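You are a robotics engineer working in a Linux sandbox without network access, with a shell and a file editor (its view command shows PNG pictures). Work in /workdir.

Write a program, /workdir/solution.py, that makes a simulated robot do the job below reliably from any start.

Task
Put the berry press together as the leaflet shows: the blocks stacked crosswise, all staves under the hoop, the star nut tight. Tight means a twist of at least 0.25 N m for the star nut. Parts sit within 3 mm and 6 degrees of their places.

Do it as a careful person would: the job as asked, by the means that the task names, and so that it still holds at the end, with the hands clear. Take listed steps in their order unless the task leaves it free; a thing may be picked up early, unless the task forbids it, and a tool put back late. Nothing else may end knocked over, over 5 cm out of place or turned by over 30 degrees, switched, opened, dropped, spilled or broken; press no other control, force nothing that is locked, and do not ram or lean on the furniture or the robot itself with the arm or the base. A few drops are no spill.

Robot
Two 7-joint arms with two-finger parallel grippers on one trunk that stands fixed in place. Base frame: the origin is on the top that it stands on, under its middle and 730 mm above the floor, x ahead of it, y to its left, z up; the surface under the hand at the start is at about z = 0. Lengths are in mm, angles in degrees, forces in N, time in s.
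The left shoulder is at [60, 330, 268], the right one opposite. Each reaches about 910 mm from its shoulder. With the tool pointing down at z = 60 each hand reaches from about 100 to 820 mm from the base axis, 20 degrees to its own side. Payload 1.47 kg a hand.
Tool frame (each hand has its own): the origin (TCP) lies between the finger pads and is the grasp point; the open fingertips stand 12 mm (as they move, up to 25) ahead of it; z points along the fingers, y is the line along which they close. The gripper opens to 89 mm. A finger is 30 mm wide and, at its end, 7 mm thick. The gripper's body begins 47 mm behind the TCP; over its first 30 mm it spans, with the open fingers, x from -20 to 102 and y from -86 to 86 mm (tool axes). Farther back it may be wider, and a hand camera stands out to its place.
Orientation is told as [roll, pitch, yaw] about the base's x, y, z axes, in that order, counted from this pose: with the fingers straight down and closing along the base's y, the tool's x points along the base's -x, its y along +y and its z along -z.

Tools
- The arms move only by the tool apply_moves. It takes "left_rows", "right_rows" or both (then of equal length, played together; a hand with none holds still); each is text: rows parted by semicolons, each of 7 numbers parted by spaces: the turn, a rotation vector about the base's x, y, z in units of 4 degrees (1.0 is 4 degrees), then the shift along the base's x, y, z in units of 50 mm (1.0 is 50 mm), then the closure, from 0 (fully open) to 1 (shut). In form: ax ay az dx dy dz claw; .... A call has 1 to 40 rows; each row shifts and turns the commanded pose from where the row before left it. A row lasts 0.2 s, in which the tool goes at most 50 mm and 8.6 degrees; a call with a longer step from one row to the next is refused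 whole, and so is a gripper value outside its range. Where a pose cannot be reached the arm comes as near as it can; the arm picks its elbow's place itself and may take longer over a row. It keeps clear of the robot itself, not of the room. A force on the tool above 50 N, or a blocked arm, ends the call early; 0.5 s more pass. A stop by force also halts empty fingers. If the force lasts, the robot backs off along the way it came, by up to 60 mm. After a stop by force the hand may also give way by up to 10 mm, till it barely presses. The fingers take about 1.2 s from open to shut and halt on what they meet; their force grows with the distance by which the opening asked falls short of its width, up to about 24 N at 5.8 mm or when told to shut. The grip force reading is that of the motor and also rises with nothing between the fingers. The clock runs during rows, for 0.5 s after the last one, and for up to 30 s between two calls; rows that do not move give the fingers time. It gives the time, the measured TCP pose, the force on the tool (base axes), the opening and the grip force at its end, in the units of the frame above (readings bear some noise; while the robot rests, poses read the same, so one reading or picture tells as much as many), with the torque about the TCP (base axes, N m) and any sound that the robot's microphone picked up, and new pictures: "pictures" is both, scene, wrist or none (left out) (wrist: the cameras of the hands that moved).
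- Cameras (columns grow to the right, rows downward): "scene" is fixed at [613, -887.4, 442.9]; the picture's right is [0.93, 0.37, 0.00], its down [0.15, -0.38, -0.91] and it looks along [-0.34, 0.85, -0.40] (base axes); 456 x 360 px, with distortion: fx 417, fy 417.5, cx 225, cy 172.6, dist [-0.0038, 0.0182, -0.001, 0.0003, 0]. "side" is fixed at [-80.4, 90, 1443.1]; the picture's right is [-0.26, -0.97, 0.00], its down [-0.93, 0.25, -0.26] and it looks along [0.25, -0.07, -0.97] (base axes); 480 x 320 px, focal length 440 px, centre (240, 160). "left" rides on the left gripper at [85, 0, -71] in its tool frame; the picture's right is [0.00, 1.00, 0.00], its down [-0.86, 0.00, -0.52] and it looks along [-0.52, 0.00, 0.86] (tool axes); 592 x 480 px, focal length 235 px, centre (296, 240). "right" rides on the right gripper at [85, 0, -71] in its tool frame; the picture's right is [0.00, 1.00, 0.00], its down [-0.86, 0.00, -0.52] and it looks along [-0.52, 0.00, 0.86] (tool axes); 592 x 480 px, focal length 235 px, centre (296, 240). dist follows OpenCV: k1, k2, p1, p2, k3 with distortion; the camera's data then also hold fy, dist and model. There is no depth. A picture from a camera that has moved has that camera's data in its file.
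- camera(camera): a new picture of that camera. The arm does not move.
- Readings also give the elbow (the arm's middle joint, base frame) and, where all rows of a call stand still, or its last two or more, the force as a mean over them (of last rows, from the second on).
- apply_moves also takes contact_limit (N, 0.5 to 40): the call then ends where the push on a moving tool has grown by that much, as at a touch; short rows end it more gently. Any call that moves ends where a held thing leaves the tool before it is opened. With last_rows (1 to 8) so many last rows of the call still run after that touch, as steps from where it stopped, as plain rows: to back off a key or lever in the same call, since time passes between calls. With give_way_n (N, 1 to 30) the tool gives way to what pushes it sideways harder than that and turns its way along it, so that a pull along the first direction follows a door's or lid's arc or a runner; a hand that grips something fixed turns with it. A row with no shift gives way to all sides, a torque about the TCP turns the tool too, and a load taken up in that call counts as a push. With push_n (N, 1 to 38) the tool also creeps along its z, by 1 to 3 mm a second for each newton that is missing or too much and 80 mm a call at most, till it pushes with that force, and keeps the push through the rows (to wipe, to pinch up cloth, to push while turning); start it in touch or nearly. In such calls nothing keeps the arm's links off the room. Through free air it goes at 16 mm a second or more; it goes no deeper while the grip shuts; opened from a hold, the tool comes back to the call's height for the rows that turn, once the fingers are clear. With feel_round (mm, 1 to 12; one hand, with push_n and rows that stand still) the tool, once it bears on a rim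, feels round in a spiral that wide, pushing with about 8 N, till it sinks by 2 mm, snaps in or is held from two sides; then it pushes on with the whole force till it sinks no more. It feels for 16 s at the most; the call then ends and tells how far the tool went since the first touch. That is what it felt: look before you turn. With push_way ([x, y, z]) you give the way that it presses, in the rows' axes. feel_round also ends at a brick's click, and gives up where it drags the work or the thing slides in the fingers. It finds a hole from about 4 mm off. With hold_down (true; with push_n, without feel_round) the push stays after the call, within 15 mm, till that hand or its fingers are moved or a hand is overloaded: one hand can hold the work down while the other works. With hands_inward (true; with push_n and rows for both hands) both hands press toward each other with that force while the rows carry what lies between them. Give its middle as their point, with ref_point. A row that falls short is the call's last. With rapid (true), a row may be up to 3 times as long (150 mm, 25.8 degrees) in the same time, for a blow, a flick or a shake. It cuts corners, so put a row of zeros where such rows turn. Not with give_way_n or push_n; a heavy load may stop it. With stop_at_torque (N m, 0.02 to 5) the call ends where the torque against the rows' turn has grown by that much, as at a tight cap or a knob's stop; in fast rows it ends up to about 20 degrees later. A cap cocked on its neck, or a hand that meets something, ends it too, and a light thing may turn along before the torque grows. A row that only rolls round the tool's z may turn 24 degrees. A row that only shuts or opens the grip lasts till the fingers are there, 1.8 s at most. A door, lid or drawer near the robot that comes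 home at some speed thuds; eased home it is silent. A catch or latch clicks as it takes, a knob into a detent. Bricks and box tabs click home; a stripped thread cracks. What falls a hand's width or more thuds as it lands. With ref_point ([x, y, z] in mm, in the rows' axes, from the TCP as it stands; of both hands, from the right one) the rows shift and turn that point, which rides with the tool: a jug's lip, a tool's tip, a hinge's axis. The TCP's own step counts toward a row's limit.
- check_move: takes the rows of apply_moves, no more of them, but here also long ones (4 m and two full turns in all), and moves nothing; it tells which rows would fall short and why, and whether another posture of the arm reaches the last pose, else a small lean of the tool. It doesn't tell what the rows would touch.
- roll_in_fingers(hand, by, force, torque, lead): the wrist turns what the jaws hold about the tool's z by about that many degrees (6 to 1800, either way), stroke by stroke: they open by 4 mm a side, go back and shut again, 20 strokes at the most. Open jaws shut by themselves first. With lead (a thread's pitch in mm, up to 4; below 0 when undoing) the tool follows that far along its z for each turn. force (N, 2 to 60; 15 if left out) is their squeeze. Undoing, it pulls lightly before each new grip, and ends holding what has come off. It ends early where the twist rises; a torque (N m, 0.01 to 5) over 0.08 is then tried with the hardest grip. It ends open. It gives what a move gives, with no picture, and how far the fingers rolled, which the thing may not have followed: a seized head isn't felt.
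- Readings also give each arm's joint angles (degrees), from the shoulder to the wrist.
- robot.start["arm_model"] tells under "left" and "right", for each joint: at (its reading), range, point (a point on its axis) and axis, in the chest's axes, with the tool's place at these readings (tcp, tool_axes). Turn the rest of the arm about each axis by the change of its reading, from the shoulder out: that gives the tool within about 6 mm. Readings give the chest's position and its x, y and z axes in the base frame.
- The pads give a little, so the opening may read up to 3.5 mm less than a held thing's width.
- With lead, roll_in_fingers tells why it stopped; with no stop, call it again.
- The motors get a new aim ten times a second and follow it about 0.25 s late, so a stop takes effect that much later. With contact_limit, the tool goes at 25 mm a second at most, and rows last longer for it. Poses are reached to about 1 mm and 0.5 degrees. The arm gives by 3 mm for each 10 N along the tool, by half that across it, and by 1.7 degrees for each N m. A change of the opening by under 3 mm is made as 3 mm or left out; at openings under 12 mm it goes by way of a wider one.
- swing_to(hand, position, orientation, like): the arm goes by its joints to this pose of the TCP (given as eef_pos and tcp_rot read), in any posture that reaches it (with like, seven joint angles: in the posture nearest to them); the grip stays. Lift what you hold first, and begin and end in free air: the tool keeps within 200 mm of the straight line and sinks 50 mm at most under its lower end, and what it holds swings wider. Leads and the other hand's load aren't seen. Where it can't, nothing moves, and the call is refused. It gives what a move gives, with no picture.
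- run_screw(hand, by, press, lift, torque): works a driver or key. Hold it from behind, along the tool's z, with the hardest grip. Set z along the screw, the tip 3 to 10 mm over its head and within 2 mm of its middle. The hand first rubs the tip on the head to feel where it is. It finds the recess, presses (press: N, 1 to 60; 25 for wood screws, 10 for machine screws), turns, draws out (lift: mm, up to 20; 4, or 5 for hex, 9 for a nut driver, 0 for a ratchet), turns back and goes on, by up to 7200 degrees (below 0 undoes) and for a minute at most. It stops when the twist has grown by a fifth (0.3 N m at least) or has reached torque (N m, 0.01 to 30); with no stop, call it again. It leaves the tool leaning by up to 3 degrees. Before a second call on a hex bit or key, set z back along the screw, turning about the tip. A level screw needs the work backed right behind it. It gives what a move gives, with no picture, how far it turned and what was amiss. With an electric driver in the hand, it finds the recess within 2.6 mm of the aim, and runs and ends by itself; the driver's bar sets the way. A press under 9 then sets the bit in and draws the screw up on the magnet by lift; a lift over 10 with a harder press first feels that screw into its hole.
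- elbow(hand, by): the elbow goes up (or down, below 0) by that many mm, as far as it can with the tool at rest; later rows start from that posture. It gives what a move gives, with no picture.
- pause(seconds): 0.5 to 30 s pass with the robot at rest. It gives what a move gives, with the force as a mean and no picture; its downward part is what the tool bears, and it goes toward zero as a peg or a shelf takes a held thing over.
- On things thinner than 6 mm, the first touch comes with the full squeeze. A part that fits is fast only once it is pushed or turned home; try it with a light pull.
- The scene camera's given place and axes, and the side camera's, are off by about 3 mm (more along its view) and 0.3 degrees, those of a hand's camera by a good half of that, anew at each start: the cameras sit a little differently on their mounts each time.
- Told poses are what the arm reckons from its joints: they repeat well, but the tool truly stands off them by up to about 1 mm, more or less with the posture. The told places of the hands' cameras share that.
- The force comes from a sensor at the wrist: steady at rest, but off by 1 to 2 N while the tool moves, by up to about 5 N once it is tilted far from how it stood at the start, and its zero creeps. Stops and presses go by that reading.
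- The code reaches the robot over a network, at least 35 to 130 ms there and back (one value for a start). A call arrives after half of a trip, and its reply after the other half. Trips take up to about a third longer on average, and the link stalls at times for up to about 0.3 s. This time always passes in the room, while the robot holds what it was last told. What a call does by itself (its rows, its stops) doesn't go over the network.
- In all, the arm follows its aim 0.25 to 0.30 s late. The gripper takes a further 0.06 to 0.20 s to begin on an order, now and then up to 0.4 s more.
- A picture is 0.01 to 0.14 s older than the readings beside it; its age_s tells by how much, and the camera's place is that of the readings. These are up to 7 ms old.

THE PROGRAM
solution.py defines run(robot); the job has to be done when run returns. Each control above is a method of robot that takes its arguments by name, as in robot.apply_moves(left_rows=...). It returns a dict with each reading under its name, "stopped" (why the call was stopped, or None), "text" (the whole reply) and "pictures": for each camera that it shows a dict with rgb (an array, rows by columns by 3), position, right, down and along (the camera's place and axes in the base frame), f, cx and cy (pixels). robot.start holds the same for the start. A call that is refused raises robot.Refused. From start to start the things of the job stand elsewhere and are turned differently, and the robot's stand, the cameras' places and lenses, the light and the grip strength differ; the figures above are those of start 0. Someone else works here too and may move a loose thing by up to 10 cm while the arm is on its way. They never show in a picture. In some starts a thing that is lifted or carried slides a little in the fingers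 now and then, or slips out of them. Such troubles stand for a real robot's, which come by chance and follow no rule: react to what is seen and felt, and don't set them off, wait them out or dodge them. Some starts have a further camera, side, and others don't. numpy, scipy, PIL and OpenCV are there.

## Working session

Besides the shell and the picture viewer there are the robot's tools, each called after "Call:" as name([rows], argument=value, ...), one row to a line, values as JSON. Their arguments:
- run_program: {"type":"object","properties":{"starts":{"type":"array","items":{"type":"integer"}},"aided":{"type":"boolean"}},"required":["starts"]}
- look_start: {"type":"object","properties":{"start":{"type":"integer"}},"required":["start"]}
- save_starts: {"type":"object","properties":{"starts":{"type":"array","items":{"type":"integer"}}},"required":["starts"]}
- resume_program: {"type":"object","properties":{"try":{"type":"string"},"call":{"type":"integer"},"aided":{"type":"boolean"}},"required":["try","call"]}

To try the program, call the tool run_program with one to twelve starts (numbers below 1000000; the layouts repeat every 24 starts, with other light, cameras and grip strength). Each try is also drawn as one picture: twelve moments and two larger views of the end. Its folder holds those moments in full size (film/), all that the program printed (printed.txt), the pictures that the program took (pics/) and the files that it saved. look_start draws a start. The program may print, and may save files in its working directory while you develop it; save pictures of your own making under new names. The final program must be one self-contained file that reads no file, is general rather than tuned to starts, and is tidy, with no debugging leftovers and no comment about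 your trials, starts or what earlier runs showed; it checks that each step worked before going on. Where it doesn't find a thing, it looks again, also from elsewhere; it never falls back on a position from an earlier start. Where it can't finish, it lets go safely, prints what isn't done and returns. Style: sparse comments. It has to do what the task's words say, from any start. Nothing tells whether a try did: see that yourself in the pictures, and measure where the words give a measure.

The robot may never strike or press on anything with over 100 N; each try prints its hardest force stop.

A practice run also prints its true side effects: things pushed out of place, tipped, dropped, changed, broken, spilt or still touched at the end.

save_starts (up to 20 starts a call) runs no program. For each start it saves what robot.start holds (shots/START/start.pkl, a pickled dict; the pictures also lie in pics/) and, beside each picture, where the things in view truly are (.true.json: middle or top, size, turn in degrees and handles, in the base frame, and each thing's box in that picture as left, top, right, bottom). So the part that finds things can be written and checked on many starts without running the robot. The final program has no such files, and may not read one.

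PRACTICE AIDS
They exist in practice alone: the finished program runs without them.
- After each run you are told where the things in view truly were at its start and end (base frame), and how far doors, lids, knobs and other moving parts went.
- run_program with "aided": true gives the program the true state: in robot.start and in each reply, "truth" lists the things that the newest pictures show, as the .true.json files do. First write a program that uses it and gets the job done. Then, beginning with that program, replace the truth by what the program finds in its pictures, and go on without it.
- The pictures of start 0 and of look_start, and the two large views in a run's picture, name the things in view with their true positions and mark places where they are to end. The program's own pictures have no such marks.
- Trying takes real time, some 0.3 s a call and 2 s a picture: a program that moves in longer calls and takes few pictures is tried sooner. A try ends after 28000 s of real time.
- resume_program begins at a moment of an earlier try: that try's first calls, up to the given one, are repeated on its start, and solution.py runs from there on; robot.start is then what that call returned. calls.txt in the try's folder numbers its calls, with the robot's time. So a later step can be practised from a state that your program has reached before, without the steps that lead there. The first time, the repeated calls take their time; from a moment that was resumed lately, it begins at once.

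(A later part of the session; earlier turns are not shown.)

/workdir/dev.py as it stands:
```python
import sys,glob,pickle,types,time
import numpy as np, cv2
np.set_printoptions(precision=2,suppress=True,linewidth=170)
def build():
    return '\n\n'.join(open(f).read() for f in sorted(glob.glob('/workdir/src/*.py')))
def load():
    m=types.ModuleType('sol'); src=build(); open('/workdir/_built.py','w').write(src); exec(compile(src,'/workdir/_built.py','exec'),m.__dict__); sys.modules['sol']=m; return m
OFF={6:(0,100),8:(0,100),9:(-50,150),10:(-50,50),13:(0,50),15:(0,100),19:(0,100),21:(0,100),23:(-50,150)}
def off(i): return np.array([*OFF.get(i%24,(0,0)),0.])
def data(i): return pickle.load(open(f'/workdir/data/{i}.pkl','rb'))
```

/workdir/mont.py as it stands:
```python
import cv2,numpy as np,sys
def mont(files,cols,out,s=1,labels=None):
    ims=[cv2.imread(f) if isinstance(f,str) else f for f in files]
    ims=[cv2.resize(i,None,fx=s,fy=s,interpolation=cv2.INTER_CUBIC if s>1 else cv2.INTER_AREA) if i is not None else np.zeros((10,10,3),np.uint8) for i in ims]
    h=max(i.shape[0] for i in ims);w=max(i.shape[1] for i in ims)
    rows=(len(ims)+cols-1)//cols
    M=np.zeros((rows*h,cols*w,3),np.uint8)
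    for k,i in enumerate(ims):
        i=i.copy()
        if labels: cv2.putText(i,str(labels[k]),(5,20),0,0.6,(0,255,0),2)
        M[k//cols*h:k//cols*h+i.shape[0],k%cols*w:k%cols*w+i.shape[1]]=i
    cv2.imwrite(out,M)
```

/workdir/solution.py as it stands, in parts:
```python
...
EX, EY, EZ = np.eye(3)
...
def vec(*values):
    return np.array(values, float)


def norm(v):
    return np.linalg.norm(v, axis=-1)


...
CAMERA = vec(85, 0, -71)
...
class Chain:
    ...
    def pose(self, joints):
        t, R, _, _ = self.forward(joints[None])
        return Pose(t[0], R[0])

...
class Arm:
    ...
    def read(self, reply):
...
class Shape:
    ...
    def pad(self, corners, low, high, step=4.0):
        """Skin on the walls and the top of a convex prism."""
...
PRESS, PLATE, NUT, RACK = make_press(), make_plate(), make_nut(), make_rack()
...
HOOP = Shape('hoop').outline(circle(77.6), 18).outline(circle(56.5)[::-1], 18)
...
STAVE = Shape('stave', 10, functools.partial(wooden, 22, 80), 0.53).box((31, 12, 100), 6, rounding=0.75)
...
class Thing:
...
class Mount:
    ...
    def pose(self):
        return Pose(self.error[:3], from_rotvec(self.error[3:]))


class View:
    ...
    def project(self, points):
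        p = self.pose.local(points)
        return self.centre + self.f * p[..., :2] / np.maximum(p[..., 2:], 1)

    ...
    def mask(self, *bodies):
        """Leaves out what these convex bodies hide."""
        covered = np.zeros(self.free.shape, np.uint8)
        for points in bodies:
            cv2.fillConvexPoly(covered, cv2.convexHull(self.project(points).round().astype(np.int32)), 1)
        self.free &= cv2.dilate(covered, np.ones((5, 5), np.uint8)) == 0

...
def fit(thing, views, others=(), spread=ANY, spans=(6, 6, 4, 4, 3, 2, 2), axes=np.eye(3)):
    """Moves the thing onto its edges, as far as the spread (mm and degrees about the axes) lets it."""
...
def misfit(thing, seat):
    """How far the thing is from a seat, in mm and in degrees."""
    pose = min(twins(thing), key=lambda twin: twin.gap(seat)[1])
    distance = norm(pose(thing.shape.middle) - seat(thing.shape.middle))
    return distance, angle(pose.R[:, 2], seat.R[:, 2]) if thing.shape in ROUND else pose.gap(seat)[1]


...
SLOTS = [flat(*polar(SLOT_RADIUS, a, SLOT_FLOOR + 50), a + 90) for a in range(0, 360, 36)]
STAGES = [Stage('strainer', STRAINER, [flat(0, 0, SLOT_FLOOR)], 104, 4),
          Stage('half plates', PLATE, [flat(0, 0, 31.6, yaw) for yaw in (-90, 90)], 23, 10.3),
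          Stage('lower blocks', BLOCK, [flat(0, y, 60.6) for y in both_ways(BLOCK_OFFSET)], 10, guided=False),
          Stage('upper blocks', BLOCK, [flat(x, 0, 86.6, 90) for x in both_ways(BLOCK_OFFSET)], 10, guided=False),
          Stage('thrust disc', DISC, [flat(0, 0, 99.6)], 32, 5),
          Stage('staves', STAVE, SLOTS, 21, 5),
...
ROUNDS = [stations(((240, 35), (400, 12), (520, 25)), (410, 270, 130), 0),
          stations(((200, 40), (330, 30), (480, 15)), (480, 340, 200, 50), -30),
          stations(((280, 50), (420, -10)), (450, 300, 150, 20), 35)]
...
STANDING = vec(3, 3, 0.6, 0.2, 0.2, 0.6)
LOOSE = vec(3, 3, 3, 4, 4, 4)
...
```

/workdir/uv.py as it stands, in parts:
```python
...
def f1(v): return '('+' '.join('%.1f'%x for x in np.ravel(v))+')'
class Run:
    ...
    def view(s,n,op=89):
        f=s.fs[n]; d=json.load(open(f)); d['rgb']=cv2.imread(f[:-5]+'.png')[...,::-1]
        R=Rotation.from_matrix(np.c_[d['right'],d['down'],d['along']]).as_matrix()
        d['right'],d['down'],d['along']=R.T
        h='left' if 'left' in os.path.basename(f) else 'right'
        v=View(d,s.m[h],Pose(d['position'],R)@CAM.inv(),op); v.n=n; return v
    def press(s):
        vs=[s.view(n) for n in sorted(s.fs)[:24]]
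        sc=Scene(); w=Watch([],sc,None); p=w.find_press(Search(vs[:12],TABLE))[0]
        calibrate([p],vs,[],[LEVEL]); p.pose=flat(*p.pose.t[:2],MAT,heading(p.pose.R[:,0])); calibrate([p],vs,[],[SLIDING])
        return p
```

Call:
run_program(starts=[312,313,314,315,316,317,318,319,320,321], aided=false)

```text
start 312: the program ran to its end; ended at 1393 s after 784 calls; force stops 0; side effects: none; picture: runs/063_start312/film.png
truly, at the start (base frame, mm): round strainer middle [360.0, 110.0, 18.0], turned -90.0 degrees; half pressing plate middle [391.0, 260.0, 16.0], turned -90.0 degrees; half pressing plate middle [287.0, 314.0, 16.0], turned -15.0 degrees; press block middle [190.0, 344.0, 21.0], turned 105.0 degrees; press block middle [154.0, 72.0, 18.0], turned -163.0 degrees; press block middle [152.0, -274.0, 18.0], turned -5.0 degrees; press block middle [158.0, -414.0, 18.0], turned 36.0 degrees; red thrust disc middle [377.0, -260.0, 13.0], turned 7.0 degrees; basket stave middle [553.0, 81.0, 10.0], turned -94.0 degrees; basket stave middle [466.0, 19.0, 58.0], turned -119.0 degrees; basket stave middle [538.0, 248.0, 50.0], turned 159.0 degrees; basket stave middle [542.0, 160.0, 50.0], turned 17.0 degrees; basket stave middle [434.0, 364.0, 50.0], turned 122.0 degrees; basket stave middle [504.0, -102.0, 58.0], turned 34.0 degrees; basket stave middle [482.0, -152.0, 58.0], turned -26.0 degrees; basket stave middle [548.0, -265.0, 6.0], turned -26.0 degrees
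truly, at the end (base frame, mm): round strainer middle [340.0, -76.0, 45.0], turned -97.0 degrees; half pressing plate middle [366.0, -75.0, 48.0], turned -90.0 degrees; half pressing plate middle [315.0, -75.0, 48.0], turned 90.0 degrees; press block middle [339.0, -55.0, 69.0], turned -179.0 degrees; press block middle [340.0, -96.0, 69.0], turned 0.0 degrees; press block middle [320.0, -76.0, 95.0], turned 90.0 degrees; press block middle [360.0, -76.0, 95.0], turned -90.0 degrees; red thrust disc middle [340.0, -75.0, 113.0], turned 6.0 degrees; basket stave middle [320.0, -136.0, 86.0], turned -18.0 degrees; basket stave middle [288.0, -113.0, 86.0], turned -54.0 degrees; basket stave middle [359.0, -15.0, 86.0], turned 162.0 degrees; basket stave middle [391.0, -38.0, 86.0], turned -54.0 degrees; basket stave middle [276.0, -75.0, 86.0], turned 90.0 degrees; basket stave middle [392.0, -112.0, 86.0], turned 54.0 degrees; basket stave middle [359.0, -136.0, 86.0], turned 18.0 degrees; basket stave middle [320.0, -15.0, 86.0], turned 18.0 degrees
The press is put together and the star nut is tight.

start 313: the program ran to its end; ended at 1231 s after 672 calls; force stops 0; side effects: none; picture: runs/063_start313/film.png
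truly, at the start (base frame, mm): round strainer middle [337.0, 94.0, 18.0], turned -85.0 degrees; half pressing plate middle [391.0, 260.0, 16.0], turned -90.0 degrees; half pressing plate middle [302.0, 281.0, 16.0], turned 80.0 degrees; press block middle [215.0, 315.0, 21.0], turned -61.0 degrees; press block middle [194.0, 94.0, 21.0], turned 124.0 degrees; press block middle [94.0, -155.0, 13.0], turned -152.0 degrees; press block middle [220.0, -395.0, 21.0], turned -90.0 degrees; red thrust disc middle [390.0, -245.0, 13.0], turned -90.0 degrees; basket stave middle [494.0, -51.0, 58.0], turned 4.0 degrees; basket stave middle [557.0, 112.0, 10.0], turned 114.0 degrees; basket stave middle [569.0, 165.0, 16.0], turned -179.0 degrees; basket stave middle [542.0, 208.0, 50.0], turned 178.0 degrees; basket stave middle [540.0, 348.0, 50.0], turned 7.0 degrees; basket stave middle [470.0, -235.0, 58.0], turned -90.0 degrees; basket stave middle [464.0, -182.0, 58.0], turned 119.0 degrees; basket stave middle [508.0, -369.0, 58.0], turned 46.0 degrees
truly, at the end (base frame, mm): round strainer middle [341.0, -74.0, 45.0], turned -99.0 degrees; half pressing plate middle [367.0, -75.0, 48.0], turned -89.0 degrees; half pressing plate middle [315.0, -74.0, 48.0], turned 91.0 degrees; press block middle [319.0, -75.0, 95.0], turned -91.0 degrees; press block middle [340.0, -95.0, 69.0], turned 179.0 degrees; press block middle [361.0, -74.0, 95.0], turned -90.0 degrees; press block middle [340.0, -54.0, 69.0], turned 0.0 degrees; red thrust disc middle [340.0, -75.0, 113.0], turned -15.0 degrees; basket stave middle [392.0, -112.0, 86.0], turned 54.0 degrees; basket stave middle [276.0, -75.0, 86.0], turned 90.0 degrees; basket stave middle [289.0, -113.0, 86.0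], turned 126.0 degrees; basket stave middle [360.0, -14.0, 86.0], turned 162.0 degrees; basket stave middle [392.0, -37.0, 86.0], turned -54.0 degrees; basket stave middle [404.0, -75.0, 86.0], turned -90.0 degrees; basket stave middle [320.0, -135.0, 86.0], turned 162.0 degrees; basket stave middle [359.0, -135.0, 86.0], turned 18.0 degrees
The press is put together and the star nut is tight.

start 314: the program ran to its end; ended at 1392 s after 754 calls; force stops 0; side effects: none; picture: runs/063_start314/film.png
truly, at the start (base frame, mm): round strainer middle [348.0, 111.0, 18.0], turned 129.0 degrees; half pressing plate middle [375.0, 271.0, 16.0], turned 90.0 degrees; half pressing plate middle [246.0, 297.0, 16.0], turned -95.0 degrees; press block middle [32.0, 205.0, 13.0], turned -101.0 degrees; press block middle [183.0, 102.0, 21.0], turned 51.0 degrees; press block middle [170.0, -236.0, 19.0], turned 64.0 degrees; press block middle [146.0, -416.0, 17.0], turned 153.0 degrees; red thrust disc middle [501.0, -58.0, 13.0], turned -97.0 degrees; basket stave middle [470.0, 85.0, 58.0], turned -90.0 degrees; basket stave middle [573.0, 93.0, 8.0], turned 93.0 degrees; basket stave middle [500.0, 176.0, 58.0], turned 69.0 degrees; basket stave middle [501.0, 283.0, 58.0], turned 134.0 degrees; basket stave middle [417.0, 356.0, 50.0], turned -16.0 degrees; basket stave middle [560.0, -202.0, 13.0], turned -86.0 degrees; basket stave middle [486.0, 2.0, 58.0], turned 158.0 degrees; basket stave middle [569.0, -342.0, 6.0], turned 96.0 degrees
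truly, at the end (base frame, mm): round strainer middle [341.0, -75.0, 45.0], turned -7.0 degrees; half pressing plate middle [314.0, -75.0, 48.0], turned 90.0 degrees; half pressing plate middle [366.0, -75.0, 48.0], turned -90.0 degrees; press block middle [340.0, -55.0, 69.0], turned 180.0 degrees; press block middle [340.0, -96.0, 69.0], turned 0.0 degrees; press block middle [319.0, -75.0, 95.0], turned -90.0 degrees; press block middle [361.0, -75.0, 95.0], turned -90.0 degrees; red thrust disc middle [341.0, -75.0, 113.0], turned -40.0 degrees; basket stave middle [360.0, -14.0, 86.0], turned -18.0 degrees; basket stave middle [321.0, -14.0, 86.0], turned -162.0 degrees; basket stave middle [289.0, -112.0, 86.0], turned -54.0 degrees; basket stave middle [276.0, -75.0, 86.0], turned 90.0 degrees; basket stave middle [405.0, -75.0, 86.0], turned -90.0 degrees; basket stave middle [392.0, -112.0, 86.0], turned 54.0 degrees; basket stave middle [392.0, -38.0, 86.0], turned 126.0 degrees; basket stave middle [288.0, -37.0, 86.0], turned 54.0 degrees
The press is put together and the star nut is tight.

start 315: the program ran to its end; ended at 1341 s after 689 calls; force stops 0; side effects: none; picture: runs/063_start315/film.png
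truly, at the start (base frame, mm): round strainer middle [360.0, 110.0, 18.0], turned -90.0 degrees; half pressing plate middle [391.0, 260.0, 16.0], turned -90.0 degrees; half pressing plate middle [291.0, 264.0, 16.0], turned 80.0 degrees; press block middle [48.0, 242.0, 13.0], turned -34.0 degrees; press block middle [154.0, -33.0, 11.0], turned 84.0 degrees; press block middle [149.0, -187.0, 17.0], turned 136.0 degrees; press block middle [159.0, -406.0, 18.0], turned -175.0 degrees; red thrust disc middle [390.0, -245.0, 13.0], turned -90.0 degrees; basket stave middle [506.0, -66.0, 58.0], turned 36.0 degrees; basket stave middle [552.0, 118.0, 6.0], turned -142.0 degrees; basket stave middle [541.0, 239.0, 50.0], turned 11.0 degrees; basket stave middle [538.0, 353.0, 50.0], turned 125.0 degrees; basket stave middle [542.0, 289.0, 50.0], turned 45.0 degrees; basket stave middle [532.0, -130.0, 50.0], turned -88.0 degrees; basket stave middle [519.0, -206.0, 50.0], turned 88.0 degrees; basket stave middle [433.0, -296.0, 58.0], turned -174.0 degrees
truly, at the end (base frame, mm): round strainer middle [341.0, -75.0, 45.0], turned 134.0 degrees; half pressing plate middle [367.0, -75.0, 48.0], turned -89.0 degrees; half pressing plate middle [315.0, -74.0, 48.0], turned 90.0 degrees; press block middle [319.0, -75.0, 95.0], turned 90.0 degrees; press block middle [340.0, -54.0, 69.0], turned 0.0 degrees; press block middle [340.0, -96.0, 69.0], turned 0.0 degrees; press block middle [361.0, -74.0, 95.0], turned -90.0 degrees; red thrust disc middle [340.0, -75.0, 113.0], turned -60.0 degrees; basket stave middle [360.0, -135.0, 86.0], turned 18.0 degrees; basket stave middle [321.0, -14.0, 86.0], turned -162.0 degrees; basket stave middle [360.0, -14.0, 86.0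], turned -18.0 degrees; basket stave middle [392.0, -37.0, 86.0], turned 126.0 degrees; basket stave middle [288.0, -112.0, 86.0], turned -54.0 degrees; basket stave middle [289.0, -37.0, 86.0], turned -126.0 degrees; basket stave middle [392.0, -113.0, 86.0], turned 54.0 degrees; basket stave middle [320.0, -136.0, 86.0], turned 162.0 degrees
The press is put together and the star nut is tight.

start 316: the program ran to its end; ended at 1514 s after 859 calls; force stops 0; side effects: none; picture: runs/063_start316/film.png
truly, at the start (base frame, mm): round strainer middle [360.0, 110.0, 18.0], turned -90.0 degrees; half pressing plate middle [359.0, 350.0, 15.0], turned -9.0 degrees; half pressing plate middle [239.0, 213.0, 16.0], turned -167.0 degrees; press block middle [223.0, 310.0, 21.0], turned -153.0 degrees; press block middle [153.0, 29.0, 11.0], turned 99.0 degrees; press block middle [156.0, -55.0, 18.0], turned 25.0 degrees; press block middle [137.0, -415.0, 13.0], turned -88.0 degrees; red thrust disc middle [392.0, -262.0, 13.0], turned 156.0 degrees; basket stave middle [509.0, -31.0, 58.0], turned -120.0 degrees; basket stave middle [527.0, 50.0, 50.0], turned 53.0 degrees; basket stave middle [578.0, 292.0, 6.0], turned 81.0 degrees; basket stave middle [576.0, 263.0, 16.0], turned 128.0 degrees; basket stave middle [441.0, 287.0, 58.0], turned 73.0 degrees; basket stave middle [507.0, -233.0, 58.0], turned -32.0 degrees; basket stave middle [499.0, -141.0, 58.0], turned 138.0 degrees; basket stave middle [492.0, -504.0, 50.0], turned 179.0 degrees
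truly, at the end (base frame, mm): round strainer middle [341.0, -75.0, 45.0], turned -104.0 degrees; half pressing plate middle [315.0, -74.0, 48.0], turned 90.0 degrees; half pressing plate middle [366.0, -75.0, 48.0], turned -90.0 degrees; press block middle [341.0, -55.0, 69.0], turned 0.0 degrees; press block middle [361.0, -74.0, 95.0], turned -90.0 degrees; press block middle [340.0, -96.0, 69.0], turned 0.0 degrees; press block middle [319.0, -74.0, 95.0], turned 90.0 degrees; red thrust disc middle [341.0, -74.0, 113.0], turned -158.0 degrees; basket stave middle [392.0, -112.0, 86.0], turned -126.0 degrees; basket stave middle [392.0, -37.0, 86.0], turned -54.0 degrees; basket stave middle [276.0, -75.0, 86.0], turned -90.0 degrees; basket stave middle [289.0, -113.0, 86.0], turned -54.0 degrees; basket stave middle [360.0, -14.0, 86.0], turned -18.0 degrees; basket stave middle [321.0, -14.0, 86.0], turned 18.0 degrees; basket stave middle [360.0, -135.0, 86.0], turned -162.0 degrees; basket stave middle [404.0, -75.0, 86.0], turned -90.0 degrees
The press is put together and the star nut is tight.

start 317: the program ran to its end; ended at 1283 s after 689 calls; force stops 0; side effects: none; picture: runs/063_start317/film.png
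truly, at the start (base frame, mm): round strainer middle [338.0, 114.0, 18.0], turned -61.0 degrees; half pressing plate middle [400.0, 352.0, 15.0], turned -41.0 degrees; half pressing plate middle [306.0, 260.0, 16.0], turned -90.0 degrees; press block middle [207.0, 294.0, 21.0], turned -64.0 degrees; press block middle [100.0, 91.0, 13.0], turned 12.0 degrees; press block middle [166.0, -235.0, 19.0], turned -167.0 degrees; press block middle [220.0, -395.0, 21.0], turned -90.0 degrees; red thrust disc middle [390.0, -245.0, 13.0], turned -90.0 degrees; basket stave middle [536.0, -135.0, 50.0], turned -74.0 degrees; basket stave middle [479.0, -64.0, 58.0], turned -157.0 degrees; basket stave middle [533.0, 149.0, 50.0], turned 82.0 degrees; basket stave middle [430.0, 243.0, 58.0], turned 46.0 degrees; basket stave middle [574.0, 228.0, 16.0], turned -2.0 degrees; basket stave middle [529.0, -196.0, 50.0], turned -135.0 degrees; basket stave middle [470.0, -289.0, 58.0], turned -90.0 degrees; basket stave middle [470.0, -343.0, 58.0], turned -90.0 degrees
truly, at the end (base frame, mm): round strainer middle [341.0, -75.0, 45.0], turned -89.0 degrees; half pressing plate middle [314.0, -74.0, 48.0], turned 91.0 degrees; half pressing plate middle [366.0, -75.0, 48.0], turned -91.0 degrees; press block middle [360.0, -74.0, 95.0], turned -90.0 degrees; press block middle [341.0, -96.0, 69.0], turned -180.0 degrees; press block middle [320.0, -75.0, 95.0], turned 90.0 degrees; press block middle [340.0, -54.0, 69.0], turned 0.0 degrees; red thrust disc middle [341.0, -75.0, 113.0], turned -60.0 degrees; basket stave middle [392.0, -112.0, 86.0], turned -125.0 degrees; basket stave middle [360.0, -136.0, 86.0], turned -162.0 degrees; basket stave middle [392.0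, -37.0, 86.0], turned 126.0 degrees; basket stave middle [360.0, -14.0, 86.0], turned -18.0 degrees; basket stave middle [289.0, -113.0, 86.0], turned -54.0 degrees; basket stave middle [320.0, -135.0, 86.0], turned 162.0 degrees; basket stave middle [404.0, -75.0, 86.0], turned -90.0 degrees; basket stave middle [320.0, -14.0, 86.0], turned 18.0 degrees
The press is put together and the star nut is tight.

start 318: the program ran to its end; ended at 1642 s after 1008 calls; force stops 0; side effects: none; picture: runs/063_start318/film.png
truly, at the start (base frame, mm): round strainer middle [360.0, 210.0, 18.0], turned -90.0 degrees; half pressing plate middle [393.0, 419.0, 16.0], turned 92.0 degrees; half pressing plate middle [306.0, 360.0, 16.0], turned -90.0 degrees; press block middle [189.0, 398.0, 21.0], turned -67.0 degrees; press block middle [148.0, -58.0, 11.0], turned 113.0 degrees; press block middle [82.0, -163.0, 13.0], turned -126.0 degrees; press block middle [172.0, -275.0, 19.0], turned 63.0 degrees; red thrust disc middle [366.0, -155.0, 13.0], turned -180.0 degrees; basket stave middle [566.0, 199.0, 16.0], turned 106.0 degrees; basket stave middle [498.0, 133.0, 58.0], turned 24.0 degrees; basket stave middle [335.0, 465.0, 50.0], turned 58.0 degrees; basket stave middle [574.0, 450.0, 6.0], turned -84.0 degrees; basket stave middle [580.0, 328.0, 6.0], turned 53.0 degrees; basket stave middle [492.0, -28.0, 58.0], turned -143.0 degrees; basket stave middle [562.0, -84.0, 45.0], turned -26.0 degrees; basket stave middle [577.0, -403.0, 6.0], turned 52.0 degrees
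truly, at the end (base frame, mm): round strainer middle [340.0, 25.0, 45.0], turned -105.0 degrees; half pressing plate middle [314.0, 26.0, 48.0], turned 90.0 degrees; half pressing plate middle [365.0, 24.0, 48.0], turned -91.0 degrees; press block middle [341.0, 4.0, 69.0], turned 180.0 degrees; press block middle [362.0, 26.0, 95.0], turned 90.0 degrees; press block middle [339.0, 45.0, 69.0], turned 180.0 degrees; press block middle [319.0, 26.0, 95.0], turned -90.0 degrees; red thrust disc middle [340.0, 25.0, 113.0], turned -165.0 degrees; basket stave middle [289.0, -13.0, 86.0], turned 126.0 degrees; basket stave middle [359.0, 86.0, 86.0], turned -18.0 degrees; basket stave middle [392.0, 63.0, 86.0], turned -54.0 degrees; basket stave middle [320.0, -36.0, 86.0], turned -19.0 degrees; basket stave middle [276.0, 25.0, 86.0], turned 90.0 degrees; basket stave middle [288.0, 63.0, 86.0], turned -126.0 degrees; basket stave middle [404.0, 26.0, 86.0], turned -90.0 degrees; basket stave middle [320.0, 86.0, 86.0], turned -162.0 degrees
The press is put together and the star nut is tight.

start 319: the program ran to its end; ended at 1500 s after 853 calls; force stops 0; side effects: none; picture: runs/063_start319/film.png
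truly, at the start (base frame, mm): round strainer middle [360.0, 110.0, 18.0], turned -90.0 degrees; half pressing plate middle [389.0, 347.0, 16.0], turned 2.0 degrees; half pressing plate middle [281.0, 264.0, 16.0], turned -83.0 degrees; press block middle [111.0, 167.0, 13.0], turned -161.0 degrees; press block middle [151.0, 82.0, 17.0], turned -51.0 degrees; press block middle [110.0, -179.0, 13.0], turned -132.0 degrees; press block middle [201.0, -419.0, 21.0], turned 171.0 degrees; red thrust disc middle [390.0, -245.0, 13.0], turned -90.0 degrees; basket stave middle [465.0, -26.0, 58.0], turned -126.0 degrees; basket stave middle [494.0, 32.0, 58.0], turned -145.0 degrees; basket stave middle [507.0, 194.0, 58.0], turned 76.0 degrees; basket stave middle [506.0, 282.0, 58.0], turned 105.0 degrees; basket stave middle [391.0, 230.0, 58.0], turned -90.0 degrees; basket stave middle [472.0, -68.0, 58.0], turned 173.0 degrees; basket stave middle [558.0, -103.0, 22.0], turned 91.0 degrees; basket stave middle [509.0, -377.0, 58.0], turned -106.0 degrees
truly, at the end (base frame, mm): round strainer middle [341.0, -75.0, 45.0], turned 127.0 degrees; half pressing plate middle [366.0, -75.0, 48.0], turned -89.0 degrees; half pressing plate middle [315.0, -76.0, 48.0], turned 90.0 degrees; press block middle [340.0, -96.0, 69.0], turned -180.0 degrees; press block middle [341.0, -56.0, 69.0], turned 0.0 degrees; press block middle [319.0, -76.0, 95.0], turned 90.0 degrees; press block middle [360.0, -75.0, 95.0], turned 90.0 degrees; red thrust disc middle [340.0, -74.0, 113.0], turned -60.0 degrees; basket stave middle [404.0, -75.0, 86.0], turned -90.0 degrees; basket stave middle [288.0, -38.0, 86.0], turned -126.0 degrees; basket stave middle [392.0, -38.0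, 86.0], turned 126.0 degrees; basket stave middle [359.0, -14.0, 86.0], turned 162.0 degrees; basket stave middle [288.0, -112.0, 86.0], turned -54.0 degrees; basket stave middle [320.0, -135.0, 86.0], turned 163.0 degrees; basket stave middle [276.0, -75.0, 86.0], turned 90.0 degrees; basket stave middle [359.0, -136.0, 86.0], turned -162.0 degrees
The press is put together and the star nut is tight.

start 320: the program ran to its end; ended at 1344 s after 743 calls; force stops 0; side effects: none; picture: runs/063_start320/film.png
truly, at the start (base frame, mm): round strainer middle [337.0, 209.0, 18.0], turned -76.0 degrees; half pressing plate middle [421.0, 338.0, 16.0], turned 89.0 degrees; half pressing plate middle [309.0, 428.0, 16.0], turned 45.0 degrees; press block middle [186.0, 368.0, 21.0], turned 139.0 degrees; press block middle [54.0, 124.0, 13.0], turned -14.0 degrees; press block middle [145.0, 63.0, 11.0], turned -111.0 degrees; press block middle [172.0, -299.0, 19.0], turned 56.0 degrees; red thrust disc middle [381.0, -138.0, 13.0], turned 49.0 degrees; basket stave middle [470.0, 62.0, 58.0], turned 121.0 degrees; basket stave middle [484.0, 2.0, 58.0], turned -36.0 degrees; basket stave middle [545.0, 385.0, 50.0], turned 44.0 degrees; basket stave middle [399.0, 430.0, 58.0], turned 10.0 degrees; basket stave middle [543.0, 294.0, 50.0], turned 165.0 degrees; basket stave middle [543.0, -39.0, 11.0], turned -90.0 degrees; basket stave middle [532.0, -161.0, 50.0], turned -59.0 degrees; basket stave middle [470.0, -243.0, 58.0], turned -90.0 degrees
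truly, at the end (base frame, mm): round strainer middle [340.0, 25.0, 45.0], turned -82.0 degrees; half pressing plate middle [315.0, 25.0, 48.0], turned 89.0 degrees; half pressing plate middle [366.0, 26.0, 48.0], turned -90.0 degrees; press block middle [341.0, 4.0, 69.0], turned 0.0 degrees; press block middle [340.0, 46.0, 69.0], turned -180.0 degrees; press block middle [319.0, 25.0, 95.0], turned 90.0 degrees; press block middle [361.0, 25.0, 95.0], turned -90.0 degrees; red thrust disc middle [340.0, 26.0, 113.0], turned 49.0 degrees; basket stave middle [288.0, -13.0, 86.0], turned 125.0 degrees; basket stave middle [359.0, 86.0, 86.0], turned -18.0 degrees; basket stave middle [392.0, 63.0, 86.0], turned -54.0 degrees; basket stave middle [276.0, 26.0, 86.0], turned -90.0 degrees; basket stave middle [320.0, -36.0, 86.0], turned 162.0 degrees; basket stave middle [320.0, 86.0, 86.0], turned 18.0 degrees; basket stave middle [391.0, -12.0, 86.0], turned 54.0 degrees; basket stave middle [404.0, 25.0, 86.0], turned -90.0 degrees
The press is put together and the star nut is tight.

start 321: the program ran to its end; ended at 1855 s after 1074 calls; force stops 0; side effects: none; picture: runs/063_start321/film.png
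truly, at the start (base frame, mm): round strainer middle [310.0, 260.0, 18.0], turned -90.0 degrees; half pressing plate middle [341.0, 410.0, 16.0], turned -90.0 degrees; half pressing plate middle [226.0, 481.0, 16.0], turned -153.0 degrees; press block middle [109.0, 431.0, 18.0], turned -122.0 degrees; press block middle [99.0, 213.0, 17.0], turned 38.0 degrees; press block middle [163.0, -196.0, 21.0], turned -1.0 degrees; press block middle [1.0, -216.0, 13.0], turned -116.0 degrees; red thrust disc middle [320.0, -80.0, 13.0], turned 160.0 degrees; basket stave middle [480.0, 287.0, 50.0], turned -106.0 degrees; basket stave middle [393.0, 244.0, 58.0], turned -95.0 degrees; basket stave middle [452.0, 373.0, 58.0], turned 120.0 degrees; basket stave middle [328.0, 513.0, 50.0], turned 80.0 degrees; basket stave middle [382.0, 512.0, 50.0], turned 10.0 degrees; basket stave middle [457.0, 85.0, 58.0], turned -22.0 degrees; basket stave middle [428.0, 41.0, 58.0], turned 135.0 degrees; basket stave middle [420.0, -193.0, 58.0], turned -90.0 degrees
truly, at the end (base frame, mm): round strainer middle [290.0, 75.0, 45.0], turned -83.0 degrees; half pressing plate middle [317.0, 75.0, 48.0], turned -90.0 degrees; half pressing plate middle [265.0, 76.0, 48.0], turned 90.0 degrees; press block middle [290.0, 54.0, 69.0], turned 180.0 degrees; press block middle [311.0, 74.0, 95.0], turned 90.0 degrees; press block middle [291.0, 94.0, 69.0], turned 0.0 degrees; press block middle [268.0, 74.0, 95.0], turned 90.0 degrees; red thrust disc middle [290.0, 76.0, 113.0], turned 161.0 degrees; basket stave middle [342.0, 113.0, 86.0], turned 126.0 degrees; basket stave middle [238.0, 37.0, 86.0], turned -54.0 degrees; basket stave middle [309.0, 136.0, 86.0], turned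 162.0 degrees; basket stave middle [226.0, 75.0, 86.0], turned -90.0 degrees; basket stave middle [270.0, 14.0, 86.0], turned -18.0 degrees; basket stave middle [310.0, 14.0, 86.0], turned -162.0 degrees; basket stave middle [354.0, 75.0, 86.0], turned 90.0 degrees; basket stave middle [342.0, 38.0, 86.0], turned -125.0 degrees
The press is put together and the star nut is tight.
```

```bash
cd /workdir && cmp solution.py runs/063_start312/solution.py && cp solution.py fallback_3.py.txt && cat > t_tmp.py <<'E'
from uv import *
from mont import mont
ims=[];labs=[]
for k in range(312,322):
    run=f'063_start{k}'; fs=sorted(glob.glob(f'runs/{run}/film/*.png')); ims.append(cv2.imread(fs[0])); ims.append(cv2.imread(fs[-1])); labs+=[f'{k} start',f'{k} end']
    cams=[l.split() for l in open(f'runs/{run}/calls.txt') if 'camera' in l]
    js=sorted((f for f in glob.glob(f'runs/{run}/pics/*.json') if not os.path.basename(f).startswith('000')),key=lambda f:int(os.path.basename(f).split('_')[0]))
    P=np.array([json.load(open(f))['position'] for f in js]); firsts=[r[0](CAMERA) for r in ROUNDS]
    tours=[c[1] for p,c in zip(P,cams) if any(norm(p-q)<8 for q in firsts)]
    last=[l.strip() for l in open(f'runs/{run}/calls.txt') if 'roll' in l]
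    print(k,'search rounds at',tours,'| rolls',len(last),'|',open(f'runs/{run}/printed.txt').read().strip())
print(ims[0].shape)
mont(ims,4,'v/m.png',1,labs)
E
python t_tmp.py
```

```text
312 search rounds at ['7.4', '178.3', '565.7'] | rolls 3 | The press is put together and the star nut is tight.
313 search rounds at ['7.3', '762.4'] | rolls 3 | The press is put together and the star nut is tight.
314 search rounds at ['7.3', '274.9'] | rolls 3 | The press is put together and the star nut is tight.
315 search rounds at ['8.0'] | rolls 3 | The press is put together and the star nut is tight.
316 search rounds at ['7.0', '412.5', '1107.9'] | rolls 3 | The press is put together and the star nut is tight.
317 search rounds at ['7.8', '184.2'] | rolls 3 | The press is put together and the star nut is tight.
318 search rounds at ['7.8', '273.2', '944.3', '1065.6', '1328.1'] | rolls 3 | The press is put together and the star nut is tight.
319 search rounds at ['7.6', '502.8', '840.5', '1243.6'] | rolls 3 | The press is put together and the star nut is tight.
320 search rounds at ['7.0', '617.1'] | rolls 3 | The press is put together and the star nut is tight.
321 search rounds at ['7.6', '162.4', '259.9', '654.1', '1095.2', '1401.8'] | rolls 3 | The press is put together and the star nut is tight.
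(400, 640, 3)
```

View /workdir/v/m.png

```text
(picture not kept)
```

```bash
cd /workdir && cat > t_tmp.py <<'E'
from uv import *
from mont import mont
ims=[];labs=[]
for k in range(312,322):
    r=Run(f'063_start{k}'); p=r.press(); ns=sorted(r.fs)
    near=[n for n in ns[-8:] if norm((np.array(json.load(open(r.fs[n]))['position'])-p.pose.t)[:2])<110][-2:]
    vs=[r.view(n,44) for n in near]
    hoop=Thing(HOOP,p.pose@STAGES[6].seats[0]); staves=[Thing(STAVE,p.pose@s) for s in SLOTS]
    for v in vs: v.mask(v.tool(vec(*itertools.product((-28,28),(-28,28),(5,65)))))
    q=Thing(PRESS,p.pose); fit(q,vs,[hoop]+staves,STANDING,(5,4,3,2,2)); fit(hoop,vs,[],LOOSE,(6,5,4,3,2,2))
    print(k,near,'hoop misfit mm/deg',f1(misfit(hoop,q.pose@STAGES[6].seats[0])),'score %.2f'%hoop.score,flush=True)
    v=vs[0]; u,w=v.project(p.pose(90*EZ)).astype(int); im=np.pad(v.rgb,((140,140),(140,140),(0,0)))[w:w+280,u:u+280,::-1]
    ims.append(cv2.resize(im,None,fx=1.5,fy=1.5,interpolation=cv2.INTER_CUBIC)); labs.append(k)
mont(ims,5,'v/m.png',1,labs)
E
timeout 500 python t_tmp.py; grep -n '#' solution.py | grep -v '# ----' | head; grep -n -i -E 'trial|debug|start [0-9]' solution.py; head -22 solution.py
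```

```text
312 [825, 827] hoop misfit mm/deg (1.9 1.1) score 0.82
313 [710, 712] hoop misfit mm/deg (1.2 0.6) score 0.77
314 [795, 797] hoop misfit mm/deg (1.1 0.7) score 0.84
315 [729, 731] hoop misfit mm/deg (0.9 0.6) score 0.84
316 [901, 903] hoop misfit mm/deg (2.1 0.9) score 0.79
317 [729, 731] hoop misfit mm/deg (2.0 0.9) score 0.80
318 [1054, 1056] hoop misfit mm/deg (1.9 0.5) score 0.82
319 [897, 899] hoop misfit mm/deg (1.8 0.8) score 0.82
320 [783, 785] hoop misfit mm/deg (1.7 0.2) score 0.82
321 [1122, 1124] hoop misfit mm/deg (1.4 1.2) score 0.81
"""Assembles the berry press as its leaflet shows, guided by the hand cameras and the wrist force."""
import collections
import contextlib
import functools
import itertools

import cv2
import numpy as np
from scipy.sparse.csgraph import dijkstra
from scipy.spatial import cKDTree
from scipy.spatial.transform import Rotation

HANDS = ('left', 'right')
EX, EY, EZ = np.eye(3)
DOWN = np.diag([-1.0, 1.0, -1.0])


class Trouble(Exception):
    """A step did not work out."""


class Lost(Trouble):
```

View /workdir/v/m.png

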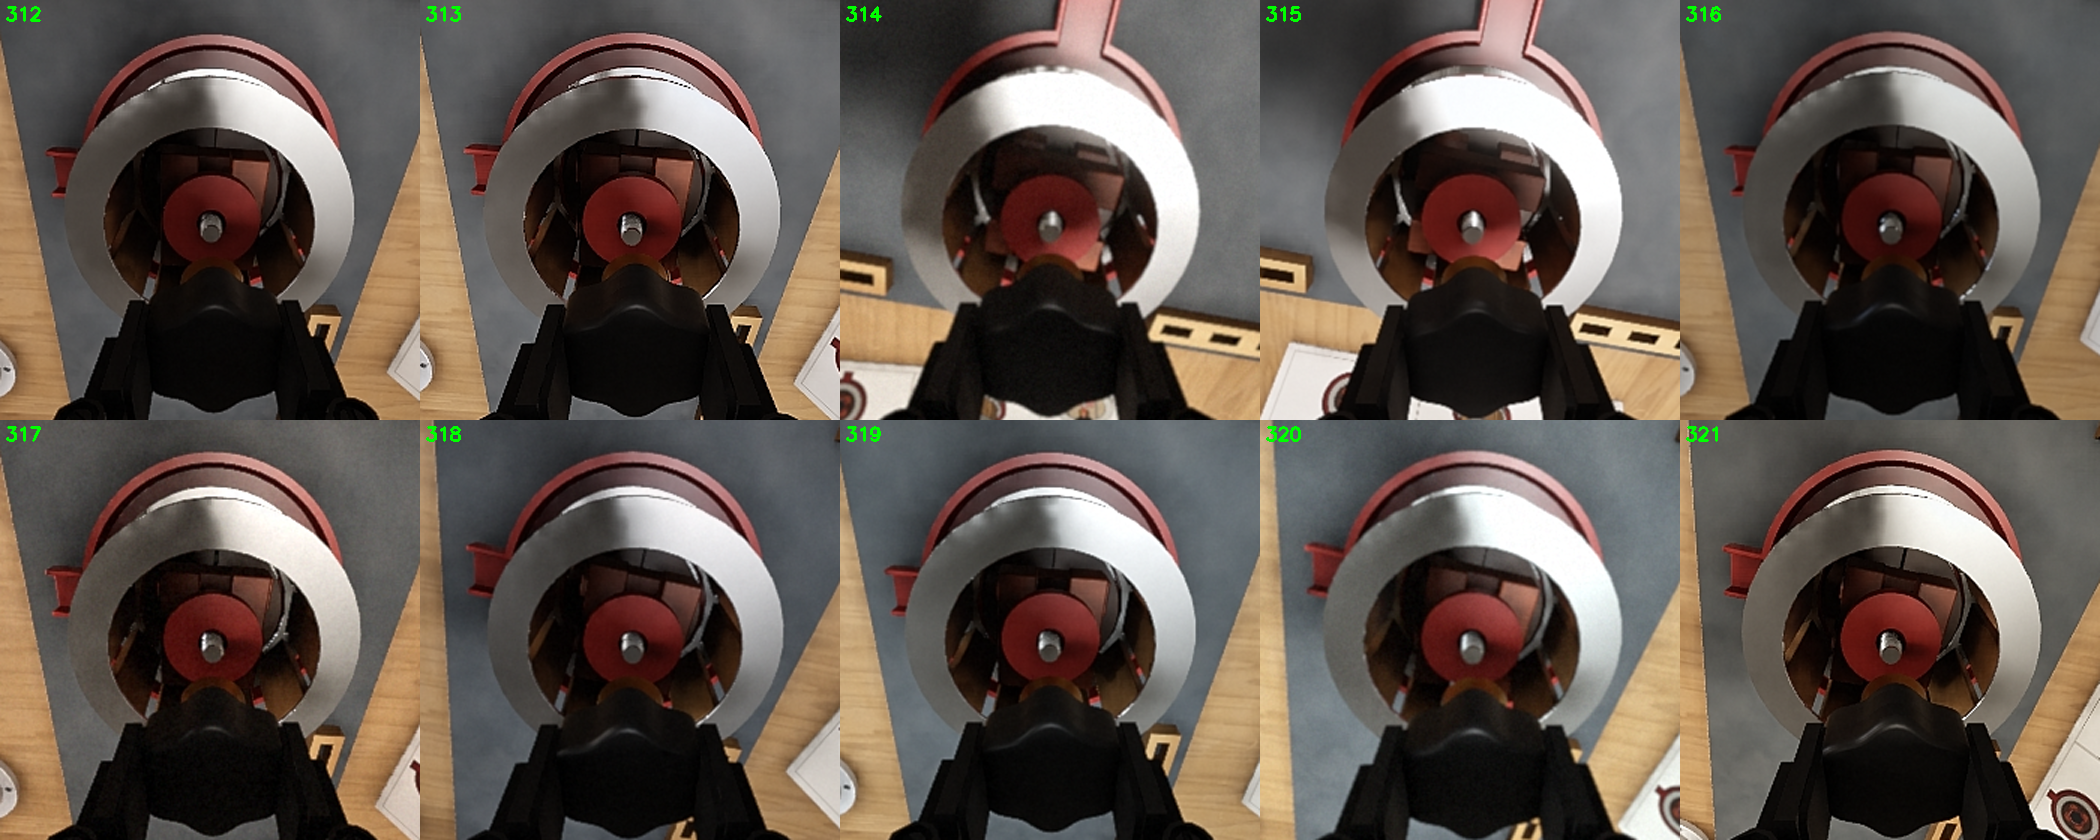

